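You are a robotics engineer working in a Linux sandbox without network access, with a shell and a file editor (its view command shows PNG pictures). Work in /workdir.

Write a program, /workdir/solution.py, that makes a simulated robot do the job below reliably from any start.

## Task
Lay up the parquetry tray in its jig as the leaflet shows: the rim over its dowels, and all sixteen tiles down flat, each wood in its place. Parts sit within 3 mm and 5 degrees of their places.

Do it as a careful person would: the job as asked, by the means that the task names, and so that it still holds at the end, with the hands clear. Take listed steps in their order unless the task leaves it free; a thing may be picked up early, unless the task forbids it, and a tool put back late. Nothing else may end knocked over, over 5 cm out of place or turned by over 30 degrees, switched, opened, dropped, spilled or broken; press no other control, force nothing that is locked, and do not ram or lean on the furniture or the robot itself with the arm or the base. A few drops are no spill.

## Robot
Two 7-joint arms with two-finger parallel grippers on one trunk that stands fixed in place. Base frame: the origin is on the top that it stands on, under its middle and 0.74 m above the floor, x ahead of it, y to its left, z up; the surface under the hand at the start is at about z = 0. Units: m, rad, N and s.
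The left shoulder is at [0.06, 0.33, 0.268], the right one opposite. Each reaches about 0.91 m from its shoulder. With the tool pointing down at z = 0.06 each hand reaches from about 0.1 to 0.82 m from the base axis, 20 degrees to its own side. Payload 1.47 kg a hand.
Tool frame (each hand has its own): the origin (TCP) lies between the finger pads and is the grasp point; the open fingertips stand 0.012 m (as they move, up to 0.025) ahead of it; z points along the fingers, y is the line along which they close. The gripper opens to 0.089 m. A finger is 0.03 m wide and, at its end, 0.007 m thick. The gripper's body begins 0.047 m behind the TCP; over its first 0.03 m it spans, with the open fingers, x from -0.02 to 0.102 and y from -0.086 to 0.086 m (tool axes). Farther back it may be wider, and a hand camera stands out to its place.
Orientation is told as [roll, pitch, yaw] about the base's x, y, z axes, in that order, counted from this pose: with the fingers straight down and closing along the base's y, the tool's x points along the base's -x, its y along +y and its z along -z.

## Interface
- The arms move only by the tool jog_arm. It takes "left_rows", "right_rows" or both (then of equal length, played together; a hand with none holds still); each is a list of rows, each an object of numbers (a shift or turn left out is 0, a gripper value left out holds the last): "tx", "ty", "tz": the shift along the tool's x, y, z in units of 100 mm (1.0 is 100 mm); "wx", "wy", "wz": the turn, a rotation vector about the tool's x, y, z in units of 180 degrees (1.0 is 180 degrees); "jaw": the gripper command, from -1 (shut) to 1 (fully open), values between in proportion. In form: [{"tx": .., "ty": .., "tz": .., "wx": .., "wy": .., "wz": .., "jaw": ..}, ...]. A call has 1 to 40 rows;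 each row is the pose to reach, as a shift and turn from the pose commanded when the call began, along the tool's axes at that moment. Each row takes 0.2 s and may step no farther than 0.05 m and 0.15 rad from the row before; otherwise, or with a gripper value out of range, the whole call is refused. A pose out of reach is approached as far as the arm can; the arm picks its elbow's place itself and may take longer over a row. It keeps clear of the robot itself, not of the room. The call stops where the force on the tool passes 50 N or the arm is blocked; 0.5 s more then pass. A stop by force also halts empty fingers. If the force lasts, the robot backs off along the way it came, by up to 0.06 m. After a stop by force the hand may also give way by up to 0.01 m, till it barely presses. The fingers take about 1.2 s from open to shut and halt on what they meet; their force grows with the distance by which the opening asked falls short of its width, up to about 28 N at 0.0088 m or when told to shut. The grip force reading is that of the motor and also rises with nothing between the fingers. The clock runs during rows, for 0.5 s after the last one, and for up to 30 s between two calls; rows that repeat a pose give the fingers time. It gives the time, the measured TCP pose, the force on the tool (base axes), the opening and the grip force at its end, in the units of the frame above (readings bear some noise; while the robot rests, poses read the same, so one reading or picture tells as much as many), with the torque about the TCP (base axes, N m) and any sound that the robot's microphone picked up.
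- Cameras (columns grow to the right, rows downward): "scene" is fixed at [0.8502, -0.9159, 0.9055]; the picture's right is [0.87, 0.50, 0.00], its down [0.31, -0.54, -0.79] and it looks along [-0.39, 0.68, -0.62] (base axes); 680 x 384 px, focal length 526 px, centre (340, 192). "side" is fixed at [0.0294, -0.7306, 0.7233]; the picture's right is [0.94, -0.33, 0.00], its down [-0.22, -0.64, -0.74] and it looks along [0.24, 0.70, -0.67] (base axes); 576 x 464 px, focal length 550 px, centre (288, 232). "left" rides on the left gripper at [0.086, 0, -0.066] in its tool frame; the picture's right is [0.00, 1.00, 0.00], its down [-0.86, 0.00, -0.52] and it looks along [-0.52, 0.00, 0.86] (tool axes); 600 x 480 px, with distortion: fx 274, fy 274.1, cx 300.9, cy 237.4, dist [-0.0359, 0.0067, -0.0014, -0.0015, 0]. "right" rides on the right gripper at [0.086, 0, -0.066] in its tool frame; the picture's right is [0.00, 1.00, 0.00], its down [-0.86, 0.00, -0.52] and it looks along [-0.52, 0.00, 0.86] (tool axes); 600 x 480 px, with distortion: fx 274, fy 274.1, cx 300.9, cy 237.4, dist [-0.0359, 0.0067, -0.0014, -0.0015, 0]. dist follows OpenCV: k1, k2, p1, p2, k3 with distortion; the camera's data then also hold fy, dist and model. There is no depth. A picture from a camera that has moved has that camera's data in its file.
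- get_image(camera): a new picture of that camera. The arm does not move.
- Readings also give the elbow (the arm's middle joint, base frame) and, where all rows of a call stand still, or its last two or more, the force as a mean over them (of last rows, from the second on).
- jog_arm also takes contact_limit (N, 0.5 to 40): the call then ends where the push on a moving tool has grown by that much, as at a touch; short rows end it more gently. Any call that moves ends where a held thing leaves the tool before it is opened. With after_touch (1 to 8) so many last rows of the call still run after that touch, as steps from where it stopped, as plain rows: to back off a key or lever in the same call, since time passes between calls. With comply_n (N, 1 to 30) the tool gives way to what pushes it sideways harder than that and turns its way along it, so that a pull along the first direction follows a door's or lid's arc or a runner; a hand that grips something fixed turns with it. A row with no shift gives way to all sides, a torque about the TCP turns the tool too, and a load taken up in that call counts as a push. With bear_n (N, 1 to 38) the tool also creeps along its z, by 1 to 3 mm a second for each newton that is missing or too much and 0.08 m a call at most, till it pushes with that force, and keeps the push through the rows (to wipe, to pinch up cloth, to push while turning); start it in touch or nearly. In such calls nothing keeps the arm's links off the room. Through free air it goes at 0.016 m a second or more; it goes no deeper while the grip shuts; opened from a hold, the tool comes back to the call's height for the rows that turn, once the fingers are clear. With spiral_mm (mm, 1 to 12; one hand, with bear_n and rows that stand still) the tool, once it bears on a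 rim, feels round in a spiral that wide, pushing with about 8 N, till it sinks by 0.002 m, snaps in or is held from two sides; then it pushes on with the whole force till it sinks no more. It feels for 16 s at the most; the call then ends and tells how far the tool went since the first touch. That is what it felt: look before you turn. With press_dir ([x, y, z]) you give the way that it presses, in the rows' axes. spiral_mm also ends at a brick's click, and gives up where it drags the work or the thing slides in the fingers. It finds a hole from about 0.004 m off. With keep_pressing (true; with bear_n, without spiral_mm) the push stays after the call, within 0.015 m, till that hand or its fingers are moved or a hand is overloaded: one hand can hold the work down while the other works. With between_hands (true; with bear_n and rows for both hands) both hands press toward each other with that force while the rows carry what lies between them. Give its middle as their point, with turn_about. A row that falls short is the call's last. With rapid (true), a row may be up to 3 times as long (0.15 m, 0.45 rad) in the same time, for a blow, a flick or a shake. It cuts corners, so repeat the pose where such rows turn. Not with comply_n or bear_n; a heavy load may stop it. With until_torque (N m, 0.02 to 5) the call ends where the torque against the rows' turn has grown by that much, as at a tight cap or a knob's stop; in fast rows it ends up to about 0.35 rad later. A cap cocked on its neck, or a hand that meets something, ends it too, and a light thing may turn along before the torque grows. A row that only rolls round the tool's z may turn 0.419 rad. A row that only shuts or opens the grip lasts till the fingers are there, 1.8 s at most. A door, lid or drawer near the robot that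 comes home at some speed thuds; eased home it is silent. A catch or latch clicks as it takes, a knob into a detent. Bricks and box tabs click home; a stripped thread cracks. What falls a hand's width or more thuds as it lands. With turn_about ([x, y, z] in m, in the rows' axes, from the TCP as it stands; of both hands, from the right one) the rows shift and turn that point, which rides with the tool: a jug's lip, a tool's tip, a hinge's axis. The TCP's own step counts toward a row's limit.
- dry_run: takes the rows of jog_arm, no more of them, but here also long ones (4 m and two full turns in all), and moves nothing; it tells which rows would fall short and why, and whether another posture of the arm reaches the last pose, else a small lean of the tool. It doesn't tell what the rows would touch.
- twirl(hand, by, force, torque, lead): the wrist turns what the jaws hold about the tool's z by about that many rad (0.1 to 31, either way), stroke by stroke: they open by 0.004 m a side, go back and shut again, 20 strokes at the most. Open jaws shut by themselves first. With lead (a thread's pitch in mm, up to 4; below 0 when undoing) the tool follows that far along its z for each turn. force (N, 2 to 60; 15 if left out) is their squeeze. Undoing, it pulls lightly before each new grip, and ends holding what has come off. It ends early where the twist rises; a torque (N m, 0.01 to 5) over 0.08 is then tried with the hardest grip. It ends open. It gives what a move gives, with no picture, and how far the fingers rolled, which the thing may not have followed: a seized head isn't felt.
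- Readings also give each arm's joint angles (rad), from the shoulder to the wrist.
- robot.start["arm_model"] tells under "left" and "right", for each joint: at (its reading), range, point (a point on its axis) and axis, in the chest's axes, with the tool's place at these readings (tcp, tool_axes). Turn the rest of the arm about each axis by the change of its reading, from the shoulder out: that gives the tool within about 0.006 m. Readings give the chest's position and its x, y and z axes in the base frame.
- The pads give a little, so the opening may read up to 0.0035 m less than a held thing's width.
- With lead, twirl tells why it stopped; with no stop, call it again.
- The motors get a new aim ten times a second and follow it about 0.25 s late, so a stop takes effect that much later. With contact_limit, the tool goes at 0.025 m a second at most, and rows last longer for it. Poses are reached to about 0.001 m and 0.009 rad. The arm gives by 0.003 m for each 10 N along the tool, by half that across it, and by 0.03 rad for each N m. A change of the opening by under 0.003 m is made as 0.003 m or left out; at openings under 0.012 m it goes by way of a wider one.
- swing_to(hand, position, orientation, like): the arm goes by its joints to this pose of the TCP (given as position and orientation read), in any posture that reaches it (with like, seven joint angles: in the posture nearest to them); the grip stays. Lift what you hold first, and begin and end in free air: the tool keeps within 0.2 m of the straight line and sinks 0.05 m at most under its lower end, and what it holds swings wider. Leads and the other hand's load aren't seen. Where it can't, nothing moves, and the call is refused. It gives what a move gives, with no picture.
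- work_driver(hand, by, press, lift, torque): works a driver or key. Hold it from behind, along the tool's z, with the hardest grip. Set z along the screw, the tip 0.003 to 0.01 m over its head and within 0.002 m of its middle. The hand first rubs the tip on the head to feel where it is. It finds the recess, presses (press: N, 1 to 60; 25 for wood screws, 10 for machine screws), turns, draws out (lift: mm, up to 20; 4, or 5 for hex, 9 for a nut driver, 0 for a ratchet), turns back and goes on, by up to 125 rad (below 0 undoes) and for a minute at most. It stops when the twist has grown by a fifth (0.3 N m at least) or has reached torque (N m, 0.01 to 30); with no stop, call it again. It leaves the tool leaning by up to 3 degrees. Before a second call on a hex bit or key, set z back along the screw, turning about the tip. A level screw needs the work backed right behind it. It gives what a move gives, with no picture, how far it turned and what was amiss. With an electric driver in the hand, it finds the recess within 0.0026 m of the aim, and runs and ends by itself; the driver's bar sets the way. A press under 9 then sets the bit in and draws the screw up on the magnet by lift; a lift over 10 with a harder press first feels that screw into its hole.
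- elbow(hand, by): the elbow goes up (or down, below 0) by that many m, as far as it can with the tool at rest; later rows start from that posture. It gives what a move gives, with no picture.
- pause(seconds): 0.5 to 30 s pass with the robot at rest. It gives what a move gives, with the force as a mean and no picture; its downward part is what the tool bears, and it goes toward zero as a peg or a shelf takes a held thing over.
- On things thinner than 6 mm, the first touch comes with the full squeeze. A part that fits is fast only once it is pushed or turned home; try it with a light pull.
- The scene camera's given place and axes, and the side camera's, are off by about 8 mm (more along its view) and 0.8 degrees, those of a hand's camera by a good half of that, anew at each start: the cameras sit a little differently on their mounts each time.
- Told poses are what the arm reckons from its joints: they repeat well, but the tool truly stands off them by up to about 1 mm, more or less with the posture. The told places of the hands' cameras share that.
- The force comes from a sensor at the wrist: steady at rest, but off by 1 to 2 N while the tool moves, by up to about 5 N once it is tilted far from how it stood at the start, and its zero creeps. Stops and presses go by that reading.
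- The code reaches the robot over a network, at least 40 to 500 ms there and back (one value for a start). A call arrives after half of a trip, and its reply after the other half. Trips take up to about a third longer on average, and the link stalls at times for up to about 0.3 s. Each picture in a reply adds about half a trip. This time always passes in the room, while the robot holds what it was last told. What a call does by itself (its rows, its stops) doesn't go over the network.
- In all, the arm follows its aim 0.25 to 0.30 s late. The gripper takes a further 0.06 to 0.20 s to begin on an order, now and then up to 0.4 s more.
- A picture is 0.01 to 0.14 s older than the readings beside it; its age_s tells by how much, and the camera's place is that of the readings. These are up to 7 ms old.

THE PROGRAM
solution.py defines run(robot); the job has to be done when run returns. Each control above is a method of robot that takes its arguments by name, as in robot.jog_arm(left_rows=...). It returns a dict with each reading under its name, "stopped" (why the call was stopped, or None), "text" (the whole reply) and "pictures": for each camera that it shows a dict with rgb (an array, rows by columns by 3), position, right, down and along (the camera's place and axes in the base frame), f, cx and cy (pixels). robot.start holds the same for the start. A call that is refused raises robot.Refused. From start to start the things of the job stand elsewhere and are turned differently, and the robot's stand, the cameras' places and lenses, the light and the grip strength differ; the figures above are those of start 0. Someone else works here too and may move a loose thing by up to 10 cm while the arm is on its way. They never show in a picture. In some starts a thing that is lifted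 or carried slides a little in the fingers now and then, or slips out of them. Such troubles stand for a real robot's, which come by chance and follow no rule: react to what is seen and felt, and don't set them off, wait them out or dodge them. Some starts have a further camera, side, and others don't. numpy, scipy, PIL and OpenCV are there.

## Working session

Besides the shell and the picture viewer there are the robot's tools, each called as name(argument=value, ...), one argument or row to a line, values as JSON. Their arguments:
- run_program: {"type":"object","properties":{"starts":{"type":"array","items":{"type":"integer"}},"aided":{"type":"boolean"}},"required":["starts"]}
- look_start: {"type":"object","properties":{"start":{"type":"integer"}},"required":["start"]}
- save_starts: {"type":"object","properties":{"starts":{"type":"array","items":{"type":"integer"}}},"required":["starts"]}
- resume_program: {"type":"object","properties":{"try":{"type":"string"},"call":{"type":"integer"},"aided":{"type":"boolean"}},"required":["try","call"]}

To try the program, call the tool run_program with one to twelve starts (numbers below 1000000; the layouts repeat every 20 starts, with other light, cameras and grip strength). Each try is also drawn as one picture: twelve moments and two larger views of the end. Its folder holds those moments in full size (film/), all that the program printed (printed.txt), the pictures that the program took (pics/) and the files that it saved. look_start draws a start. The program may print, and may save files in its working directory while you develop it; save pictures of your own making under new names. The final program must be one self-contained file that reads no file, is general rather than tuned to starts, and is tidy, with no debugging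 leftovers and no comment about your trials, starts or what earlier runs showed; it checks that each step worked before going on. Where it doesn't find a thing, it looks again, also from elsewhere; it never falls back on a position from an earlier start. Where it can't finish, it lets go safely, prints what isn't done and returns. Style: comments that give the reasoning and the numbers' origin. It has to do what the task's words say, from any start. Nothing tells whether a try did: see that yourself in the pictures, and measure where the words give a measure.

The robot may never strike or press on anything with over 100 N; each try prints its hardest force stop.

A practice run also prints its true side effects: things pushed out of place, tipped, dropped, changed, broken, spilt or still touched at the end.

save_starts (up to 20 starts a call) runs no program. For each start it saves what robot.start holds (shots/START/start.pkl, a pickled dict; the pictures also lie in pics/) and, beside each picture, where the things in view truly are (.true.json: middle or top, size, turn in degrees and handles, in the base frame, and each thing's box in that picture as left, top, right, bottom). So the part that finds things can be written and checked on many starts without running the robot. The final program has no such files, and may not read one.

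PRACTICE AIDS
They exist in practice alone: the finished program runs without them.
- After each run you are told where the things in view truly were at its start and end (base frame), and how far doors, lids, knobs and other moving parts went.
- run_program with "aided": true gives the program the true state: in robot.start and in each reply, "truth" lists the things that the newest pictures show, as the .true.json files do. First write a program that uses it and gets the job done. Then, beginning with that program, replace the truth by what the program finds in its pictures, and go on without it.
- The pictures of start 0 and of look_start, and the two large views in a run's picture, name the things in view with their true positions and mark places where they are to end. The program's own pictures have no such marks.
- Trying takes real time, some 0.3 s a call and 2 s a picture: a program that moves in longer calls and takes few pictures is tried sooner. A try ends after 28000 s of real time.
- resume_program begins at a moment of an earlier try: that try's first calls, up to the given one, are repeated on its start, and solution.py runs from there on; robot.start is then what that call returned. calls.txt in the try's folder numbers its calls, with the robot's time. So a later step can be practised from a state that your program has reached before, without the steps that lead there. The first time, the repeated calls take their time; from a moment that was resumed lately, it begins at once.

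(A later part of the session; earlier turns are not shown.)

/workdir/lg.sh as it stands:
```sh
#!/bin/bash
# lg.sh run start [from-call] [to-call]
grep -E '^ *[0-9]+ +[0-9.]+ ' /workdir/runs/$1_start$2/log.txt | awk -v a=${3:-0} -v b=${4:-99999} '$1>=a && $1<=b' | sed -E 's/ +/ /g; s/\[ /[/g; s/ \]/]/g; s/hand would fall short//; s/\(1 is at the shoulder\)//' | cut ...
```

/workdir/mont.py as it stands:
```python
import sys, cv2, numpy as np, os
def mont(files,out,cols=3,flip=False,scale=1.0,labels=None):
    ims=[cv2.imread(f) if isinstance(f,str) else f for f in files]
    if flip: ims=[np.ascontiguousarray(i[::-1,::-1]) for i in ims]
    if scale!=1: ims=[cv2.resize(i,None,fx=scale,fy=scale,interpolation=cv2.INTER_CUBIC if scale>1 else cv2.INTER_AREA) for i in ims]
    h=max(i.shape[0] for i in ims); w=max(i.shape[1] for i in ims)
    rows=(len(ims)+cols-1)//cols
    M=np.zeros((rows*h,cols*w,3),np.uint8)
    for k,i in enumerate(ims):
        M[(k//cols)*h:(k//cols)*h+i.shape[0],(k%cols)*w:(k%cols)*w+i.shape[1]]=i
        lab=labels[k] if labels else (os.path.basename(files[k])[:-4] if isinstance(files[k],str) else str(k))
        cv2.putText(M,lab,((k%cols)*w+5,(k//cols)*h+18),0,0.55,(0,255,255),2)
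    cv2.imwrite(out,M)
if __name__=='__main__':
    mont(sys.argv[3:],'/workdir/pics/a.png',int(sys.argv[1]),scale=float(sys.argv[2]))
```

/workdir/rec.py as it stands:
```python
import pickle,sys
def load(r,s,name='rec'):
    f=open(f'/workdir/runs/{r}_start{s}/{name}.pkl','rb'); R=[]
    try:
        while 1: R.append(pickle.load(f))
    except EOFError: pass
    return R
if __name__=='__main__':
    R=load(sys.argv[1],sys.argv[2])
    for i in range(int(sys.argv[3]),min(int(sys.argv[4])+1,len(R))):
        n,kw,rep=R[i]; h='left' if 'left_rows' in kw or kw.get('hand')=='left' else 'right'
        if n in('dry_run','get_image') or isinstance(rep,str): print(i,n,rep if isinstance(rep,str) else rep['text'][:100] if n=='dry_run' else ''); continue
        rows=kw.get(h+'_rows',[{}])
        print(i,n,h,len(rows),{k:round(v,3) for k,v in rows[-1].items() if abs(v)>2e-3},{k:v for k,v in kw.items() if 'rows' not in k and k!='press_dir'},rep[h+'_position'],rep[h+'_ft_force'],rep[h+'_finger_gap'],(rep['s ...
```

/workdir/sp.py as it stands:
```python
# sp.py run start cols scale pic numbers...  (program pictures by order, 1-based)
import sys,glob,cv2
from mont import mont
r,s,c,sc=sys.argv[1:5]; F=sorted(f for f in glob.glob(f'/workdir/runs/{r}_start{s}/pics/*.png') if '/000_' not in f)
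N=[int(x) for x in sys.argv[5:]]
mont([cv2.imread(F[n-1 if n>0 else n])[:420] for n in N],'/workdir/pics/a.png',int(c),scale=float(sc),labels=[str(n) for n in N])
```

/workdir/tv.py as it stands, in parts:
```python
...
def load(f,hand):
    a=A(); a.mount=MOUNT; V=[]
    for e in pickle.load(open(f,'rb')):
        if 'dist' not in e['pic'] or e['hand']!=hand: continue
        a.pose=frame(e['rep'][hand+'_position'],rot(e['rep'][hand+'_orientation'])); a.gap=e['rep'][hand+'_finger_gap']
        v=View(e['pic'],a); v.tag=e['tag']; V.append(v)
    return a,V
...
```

```bash
cd /workdir; X=' seen [a-zA-Z]+ \[' ./lg.sh 008 0 75 | tail -42 | cut -c1-130; ls runs/008_start0/pics/*.png | wc -l; python3 sp.py 008 0 2 1.0 -1 -3 -6 -10
```

```text
 115 187.7 PIC 29
 115 187.7 in hand 0.97 [-1.78 -0.17 3.04 8.59 -35.93 -8.61] 42.80
 115 187.7 jig 0.59 [1.06 0.12 -0.49]
 117 190.6 tile down [0.1 -0.02 -1.31] [0.1 0.6 1.8]
 122 195.6 touch True -0.00 [-0.1 0.1 0.3]
 123 198.8 slid None [2.01 -0.57 -0.] [0.8 -2.3 4.9] 13
 126 200.6 PIC 30
 126 200.6 jig 0.69 [-0.09 -0.72 -2.01]
 126 200.6 tile seen 0.94 -1.38 -0.20 -0.04
 126 200.6 == walnut tile at (22, 88) mm in the jig
 130 205.2 PIC 31
 130 205.2 hover right walnut [556.8 -204.71] 0.19 [0.05 0.81 -0.7 0.01 -3. -3.61]
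 133 209.3 gripped 42.80 [-0.1 -0.1 -0.1]
 133 209.3 goal [5.41 -34.38] [0. 0. 26.21]
 136 217.3 PIC 32
 136 217.3 in hand 0.88 [-0.04 0.42 -0.14 4.53 17.38 -0.04] 42.80
 136 217.3 jig 0.67 [0.65 0.22 4.39]
 138 220.4 tile down [0.24 -0.1 0.84] [0.1 0.4 1.]
 143 226.0 touch True -0.00 [0.1 0.1 0.1]
 144 229.4 slid None [0.56 -0.1 -0.] [1.4 -0.7 3.3] 14
 146 230.4 PIC 33
 146 230.4 jig 0.79 [-0.13 -0.16 -2.98]
 146 230.4 tile seen 0.69 0.36 1.25 -0.00
 146 230.4 == walnut tile at (65, 62) mm in the jig
 150 238.0 PIC 34
 150 238.0 hover right walnut [309.75 -261.4] 0.19 [0.91 0.18 0.6 -2.01 -1.99 9.01]
 153 242.0 gripped 42.80 [0.2 0.1 -0.1]
 153 242.0 goal [-16.24 -59.38] [0. 0. 26.21]
 155 245.5 PIC 35
 155 245.5 in hand 1.00 [-0.97 0.44 1.66 -7.24 -30.9 8.57] 42.80
 155 245.5 jig 0.63 [-0.26 0.96 -1.32]
 157 248.1 tile down [0.31 0.45 12.8] [-0.4 -0.1 -0.7]
 162 253.2 touch True -0.10 [0.1 0. 0.3]
 163 257.4 slid None [-0.03 -0.6 -2.8] [-0.3 0.3 -0.5] 18
 165 258.4 PIC 36
 165 258.4 jig 0.76 [-0.73 0.23 -1.42]
 165 258.4 tile seen 0.67 1.06 0.11 0.16
 165 258.4 == maple tile at (-65, 12) mm in the jig
 168 264.2 PIC 37
 168 264.2 hover right maple [125.31 -134.63] 0.19 [0.44 -0.9 -1.4 2.96 -4.03 21.79]
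 171 268.1 gripped 33.30 [-1.5 0.2 3.3]
 172 269.3 Traceback (most recent call last):
41
```

View /workdir/pics/a.png

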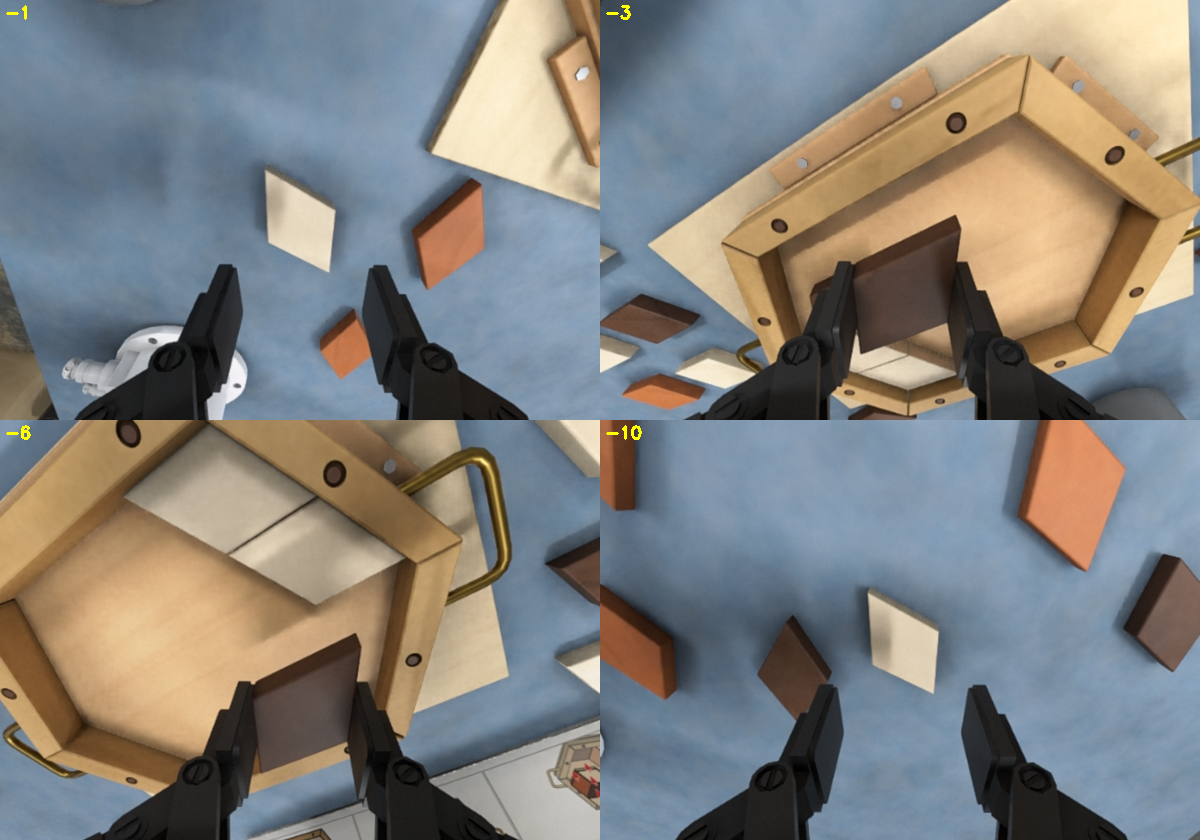

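```bash
cd /workdir; cat tv.py | head -40; cat kin.py | head -60; python3 - <<'E'
import json,glob,numpy as np
for s in range(20):
    T={}
    for f in glob.glob(f'shots/{s}/pics/*.true.json'):
        d=json.load(open(f)); d=d if isinstance(d,list) else d.get('things',d)
        for t in d: T[t['name']]=t
    if s==0: print(list(T.values())[:2])
    break
E
```

```text
import pickle,sys,time
exec(''.join(open('src/'+f).read() for f in('a_geom.py','b_kit.py','c_vision.py')))
from mont import mont
np.set_printoptions(precision=2,suppress=True,linewidth=200)
class A: pass
def rot(rpy): return Rotation.from_euler('xyz',rpy).as_matrix()@np.diag([-1.,1,-1])
def load(f,hand):
    a=A(); a.mount=MOUNT; V=[]
    for e in pickle.load(open(f,'rb')):
        if 'dist' not in e['pic'] or e['hand']!=hand: continue
        a.pose=frame(e['rep'][hand+'_position'],rot(e['rep'][hand+'_orientation'])); a.gap=e['rep'][hand+'_finger_gap']
        v=View(e['pic'],a); v.tag=e['tag']; V.append(v)
    return a,V
def planimg(p): return cv2.cvtColor((p[::-1,::-1]*127+128).astype(np.uint8),cv2.COLOR_GRAY2BGR)
if __name__=='__main__':
  ims=[]
  for s in(0,4,6,14):
    a,V=load(f'runs/004_start{s}/log.pkl','right'); S=[v for v in V if v.tag!='cal']; C=[v for v in V if v.tag=='cal']
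    a.table=table_colour(S); print(len(S),len(C),a.table,blueness(a.table))
    t=time.time(); P=[footprints(v,BOARD_TOP) for v in S]; print(time.time()-t)
    plan=sum(P)/np.maximum(sum(p!=0 for p in P),1).astype(np.float32)
    t=time.time(); f=search(plan,[SHAPES['jig'][0].outline],np.arange(-40,41,2)*DEG,0.5); print(time.time()-t,[(round(x,2),T[:2,3]*1e3,yaw_of(T)) for x,T in f[:2]])
    jig=Part('jig',f[0][1]); t=time.time(); print(calibrate(a,jig,C),time.time()-t,jig.pose[:2,3]*1e3,yaw_of(jig.pose),twist_of(inverse(MOUNT)@a.mount)*1e3)
    P=[footprints(v,TILE_HEIGHT) for v in S]
    ims+=[planimg(P[0]),planimg(sum(P)/np.maximum(sum(p!=0 for p in P),1))]
  mont(ims,'pics/a.png',2)
import numpy as np, pickle
from scipy.spatial.transform import Rotation as Rot
R0=np.diag([-1.,1,-1])
def rot(rpy): return Rot.from_euler('xyz',rpy).as_matrix()@R0
def expm(w):
    t=np.linalg.norm(w)
    if t<1e-12: return np.eye(3)
    k=w/t; K=np.array([[0,-k[2],k[1]],[k[2],0,-k[0]],[-k[1],k[0],0]])
    return np.eye(3)+np.sin(t)*K+(1-np.cos(t))*K@K
class Kin:
    def __init__(s,start,h):
        m=start['arm_model'][h]; c=np.array(start['chest position'])
        s.at=np.array(m['at']); s.P=np.array(m['point'])+c; s.A=np.array(m['axis']); s.A/=np.linalg.norm(s.A,axis=1)[:,None]
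        s.tcp=np.array(m['tcp'])+c; s.R=np.array(m['tool_axes']).T; s.lim=np.array(m['range'])
    def fk(s,q):
        R=np.eye(3); t=np.zeros(3); P=[];A=[]
        for i in range(7):
            P.append(R@s.P[i]+t); A.append(R@s.A[i])
            Ri=expm(s.A[i]*(q[i]-s.at[i])); t=t+R@(s.P[i]-Ri@s.P[i]); R=R@Ri
        return R@s.tcp+t,R@s.R,np.array(P),np.array(A)
    def ik(s,q,p,R,it=20,W=np.ones(7)):
        q=q.copy()
        for _ in range(it):
            p0,R0_,P,A=s.fk(q)
            e=np.r_[p-p0,Rot.from_matrix(R@R0_.T).as_rotvec()]
            if np.abs(e).max()<1e-5: break
            J=np.vstack([np.cross(A,p0-P).T,A.T])*W
            q+=W*(J.T@np.linalg.solve(J@J.T+1e-6*np.eye(6),e))
        return q
if __name__=='__main__':
    import re
    np.set_printoptions(precision=3,suppress=True,linewidth=200)
    st=pickle.load(open('shots/4/start.pkl','rb'))
    for h in('left','right'):
        K=Kin(st,h); p,R,P,A=K.fk(np.zeros(7)); print(h,p,R,P,A,sep='\n')
    K=Kin(st,'right'); q=K.at.copy(); p=np.array(st['right_position']); o=np.zeros(3)
    for l in open('runs/004_start4/printed.txt'):
        if not l.startswith('right go'): continue
        b=re.findall(r'\[(.*?)\]',l); v=[np.array([float(x) for x in re.split('[ ,]+',t.strip())]) for t in b]
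        for f in np.linspace(0,1,30)[1:]: q=K.ik(q,p+f*(v[0]-p),rot(o+f*(v[1]-o)))
        p,o=v[0],v[1]; print(q,v[4]); q=v[4].copy()
[{'name': 'rim rail', 'centre': [0.486, -0.01, 0.013], 'size': [0.17, 0.018, 0.026], 'yaw': -90.0, 'tilt': 0, 'foot_top_z': [0.0, 0.026], 'box': [-14, 205, -5, 221]}, {'name': 'rim end', 'centre': [0.384, 0.588, 0.013], 'size': [0.09, 0.209, 0.026], 'yaw': 61.0, 'tilt': 0, 'foot_top_z': [0.0, 0.026], 'box': [308, 13, 427, 199]}]
```

```bash
cd /workdir; python3 - <<'E'
import json,glob,numpy as np,pickle
for s in range(20):
    T={}
    for f in glob.glob(f'shots/{s}/pics/*.true.json'):
        d=json.load(open(f)); d=d if isinstance(d,list) else d.get('things',d)
        for t in d: T[(t['name'],tuple(t['centre']))]=t
    st=pickle.load(open(f'shots/{s}/start.pkl','rb'))
    sh=[np.add(st['arm_model'][h]['point'][0],st['chest position'])[:2] for h in('left','right')]
    o=[]
    for (n,c),t in T.items():
        r=sorted(np.linalg.norm(np.array(c[:2])-x) for x in sh)
        if r[0]<0.21 or r[0]>0.66: o.append('%s(%d,%d) %d/%d'%(n.split()[-1][0] if 'rim' in n else n[0].upper(),c[0]*1e3,c[1]*1e3,r[0]*1e3,r[1]*1e3))
    print(s,len(T),*o)
print(sh)
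E
python3 rec.py 008 0 166 171 j | cut -c1-300
```

```text
0 16 M(125,-135) 205/469 W(149,252) 118/588 W(202,429) 173/772
1 16 M(217,-226) 188/577 W(145,236) 126/572 W(214,337) 154/684
2 16 M(137,-142) 202/478 W(110,205) 134/537 W(209,299) 152/646
3 16 M(163,-327) 103/664 W(160,247) 129/585
4 16 M(185,-233) 158/576 W(127,207) 140/541 W(166,339) 106/677
5 16 M(179,-336) 119/676 W(160,246) 130/584
6 16 M(142,-238) 123/573 W(104,138) 196/470 W(182,287) 129/628 W(230,-233) 195/588
7 16 M(124,-215) 131/548 W(158,219) 148/557 W(200,336) 140/680
8 16 M(194,-340) 134/683 W(156,229) 139/567
9 16 M(179,-249) 143/591 W(118,131) 207/464 W(165,278) 117/616
10 16 W(156,150) 203/489 W(200,275) 150/621
11 16 M(185,-327) 125/668 W(129,136) 205/471 W(225,218) 199/572
12 16 W(224,313) 164/663 W(195,422) 163/764
13 16 M(180,-229) 156/571 W(157,232) 138/570 W(220,336) 160/684
14 16 W(102,464) 140/795
15 16 M(126,-209) 137/542 W(142,211) 144/547 W(183,338) 123/679
16 16 M(106,-188) 149/519 W(95,161) 172/492 W(231,253) 187/607
17 16 M(166,-211) 159/551 W(187,222) 166/566 W(203,328) 143/673
18 16 M(168,-318) 108/656 W(161,232) 140/571
19 16 M(189,-232) 161/576 W(184,228) 160/571 W(171,353) 113/691
[array([0.06  , 0.3301]), array([ 0.06  , -0.3299])]
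166 dry_run every row is in reach
167 jog_arm right 18 {'tx': -0.689, 'ty': 3.827, 'tz': 0.017, 'wz': -0.75, 'jaw': 0.286} {} [0.1263, -0.1348, 0.0936] [-0.1, 0.3, -0.4] 0.0571  [0.796, -0.932, 0.611, 3.084, 0.588, 0.976, -1.011]
168 get_image 
169 jog_arm right 2 {'ty': -0.007, 'tz': 0.486, 'wz': 0.005} {} [0.126, -0.135, 0.0452] [-0.1, 0.2, -0.1] 0.0571  [0.995, -0.604, 0.422, 3.152, 0.426, 0.592, -0.833]
170 jog_arm right 1 {'tz': 0.199} {'contact_limit': 4.0} [0.1261, -0.1348, 0.0374] [-0.3, 0.3, -0.3] 0.0571  [0.997, -0.548, 0.429, 3.157, 0.436, 0.532, -0.836]
171 jog_arm right 1 {'jaw': -0.255} {} [0.1259, -0.1341, 0.0386] [-1.5, 0.2, 3.3] 0.0333  [0.997, -0.555, 0.429, 3.156, 0.435, 0.539, -0.836]
```

```bash
cd /workdir; python3 - <<'E'
from rec import load
R=load('009',4)
for i in (46,47,132): print(R[i][2]['text'][:900],'\n')
print(R[46][2].keys())
for i in range(128,134):
    n,kw,rep=R[i]; print(i,n,{k:v for k,v in kw.items() if 'rows' not in k}, rep.get('left_position'),rep.get('left_ft_force'),rep.get('left_ft_torque'),rep.get('left_finger_gap'))
E
cat runs/009_start4/printed.txt | tail -5; grep -h . runs/009_start4/calls.txt | sed -n 46,48p | cut -c1-200
```

```text
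time_s: 103.1
left_position: [0.3107, 0.0003, 0.0574]
left_orientation: [-0.001, 0.0, 1.582]
left_ft_force: [-0.5, 0.2, -0.1]
left_ft_torque: [0.0, -0.03, 0.01]
left_finger_gap: 0.0
left_gripper_force: 17.4
left_joint angles: [0.229, 0.166, 0.679, 2.447, -0.195, 0.572, -0.496]
left_elbow: [0.1389, 0.278, 0.5499]
right_position: [0.0606, -0.6695, 0.3401]
right_orientation: [0.002, 0.002, 1.571]
right_ft_force: [0.6, 0.1, 0.0]
right_ft_torque: [-0.02, 0.1, 0.0]
right_finger_gap: 0.0887
right_gripper_force: 0.1
right_joint angles: [-1.52, -0.471, -0.037, 2.168, -0.019, 1.443, 0.021]
right_elbow: [0.0539, -0.2441, 0.553]
left joints allow a turn about the tool's z of: [3.142, -3.665]
chest position: [-0.0, -0.0, 0.2678]
chest axes: [[1.0, 0.0, 0.0], [0.0, 1.0, 0.0], [0.0, 0.0, 1.0]]
stopped in row 1 (left hand): the force on the tool changed by as much as was asked; the commanded pose now li 

time_s: 105.5
left_position: [0.3114, -0.0347, 0.0574]
left_orientation: [-0.002, -0.002, 1.581]
left_ft_force: [-1.1, 2.3, 4.0]
left_ft_torque: [-0.01, -0.05, 0.0]
left_finger_gap: 0.0
left_gripper_force: 21.7
left_joint angles: [0.304, 0.26, 0.654, 2.335, -0.279, 0.618, -0.389]
left_elbow: [0.161, 0.2651, 0.5409]
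right_position: [0.0606, -0.6695, 0.3401]
right_orientation: [0.002, 0.002, 1.571]
right_ft_force: [0.4, 0.0, 0.2]
right_ft_torque: [0.0, 0.07, 0.0]
right_finger_gap: 0.0887
right_gripper_force: 0.0
right_joint angles: [-1.52, -0.471, -0.037, 2.168, -0.019, 1.443, 0.021]
right_elbow: [0.0539, -0.2441, 0.553]
left joints allow a turn about the tool's z of: [3.142, -3.665]
chest position: [-0.0, -0.0, 0.2678]
chest axes: [[1.0, 0.0, 0.0], [0.0, 1.0, 0.0], [0.0, 0.0, 1.0]] 

time_s: 219.4
left_position: [0.3231, -0.0046, 0.0583]
left_orientation: [-0.003, 0.007, 1.646]
left_ft_force: [-0.5, 1.0, -0.1]
left_ft_torque: [-0.07, -0.07, 0.01]
left_finger_gap: 0.016
left_gripper_force: 0.1
left_joint angles: [0.124, 0.215, 0.764, 2.407, -0.269, 0.588, -0.394]
left_elbow: [0.154, 0.2821, 0.5461]
right_position: [0.0606, -0.6695, 0.3401]
right_orientation: [0.002, 0.002, 1.571]
right_ft_force: [0.4, 0.3, 0.2]
right_ft_torque: [-0.05, 0.07, 0.0]
right_finger_gap: 0.0887
right_gripper_force: 0.0
right_joint angles: [-1.517, -0.471, -0.038, 2.168, -0.019, 1.443, 0.021]
right_elbow: [0.0529, -0.2439, 0.553]
left joints allow a turn about the tool's z of: [3.142, -3.491]
chest position: [-0.0, -0.0, 0.2678]
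chest axes: [[1.0, 0.0, 0.0], [0.0, 1.0, 0.0], [0.0, 0.0, 1.0]]
stops so far: 1, the hardest at 50 N
stopped in row 8 (left hand): the force on the tool passed its li 

dict_keys(['stopped', 'text', 'time_s', 'left_position', 'left_orientation', 'left_ft_force', 'left_ft_torque', 'left_finger_gap', 'left_gripper_force', 'left_joint angles', 'left_elbow', 'right_position', 'right_orientation', 'right_ft_force', 'right_ft_torque', 'right_finger_gap', 'right_gripper_force', 'right_joint angles', 'right_elbow', "left joints allow a turn about the tool's z of", 'chest position', 'chest axes', 'stopped in row 1 (left hand)', 'pictures'])
128 get_image {'camera': 'left'} None None None None
129 jog_arm {} [0.324, -0.0257, 0.065] [-0.6, 0.1, 0.1] [-0.02, -0.09, 0.01] 0.016
130 jog_arm {} [0.3246, -0.0252, 0.065] [-0.7, 0.2, 0.0] [-0.02, -0.1, 0.01] 0.016
131 jog_arm {'contact_limit': 3} [0.3255, -0.0252, 0.0583] [-0.6, 0.3, -0.4] [0.0, -0.1, 0.0] 0.016
132 jog_arm {'bear_n': 8} [0.3231, -0.0046, 0.0583] [-0.5, 1.0, -0.1] [-0.07, -0.07, 0.01] 0.016
133 jog_arm {} [0.3214, 0.0251, 0.0951] [-0.4, 0.3, -0.8] [-0.03, -0.07, 0.01] 0.016
46 103.1 s jog_arm
47 105.5 s jog_arm
48 106.9 s jog_arm
```

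```bash
cd /workdir; python3 - <<'E'
from rec import load
R=load('009',4)
for i in (46,132): print(R[i][2]['stopped'],'\n')
S=set()
import glob,re
for d in glob.glob('runs/00[6-9]_start*'):
    r,s=re.findall(r'(\d+)_start(\d+)',d)[0]
    for n,kw,rep in load(r,s):
        if isinstance(rep,dict) and rep.get('stopped'): S.add(re.sub(r'\d+','N',rep['stopped']).replace('left','X').replace('right','X'))
for s in S: print(s)
E
```

```text
stopped in row 1 (left hand): the force on the tool changed by as much as was asked; the commanded pose now lies on the row's line, as far along as the tool got 

stopped in row 8 (left hand): the force on the tool passed its limit at 50 N (the readings are from after the stop); the commanded pose is now the measured one 

stopped in row N (X hand): the force on the tool passed its limit at N N (the readings are from after the stop); the commanded pose is now the measured one
stopped in row N (X hand): the held thing X the tool; the commanded pose is now the measured one
stopped in row N (X hand): the force on the tool changed by as much as was asked; the commanded pose now lies on the row's line, as far along as the tool got
```

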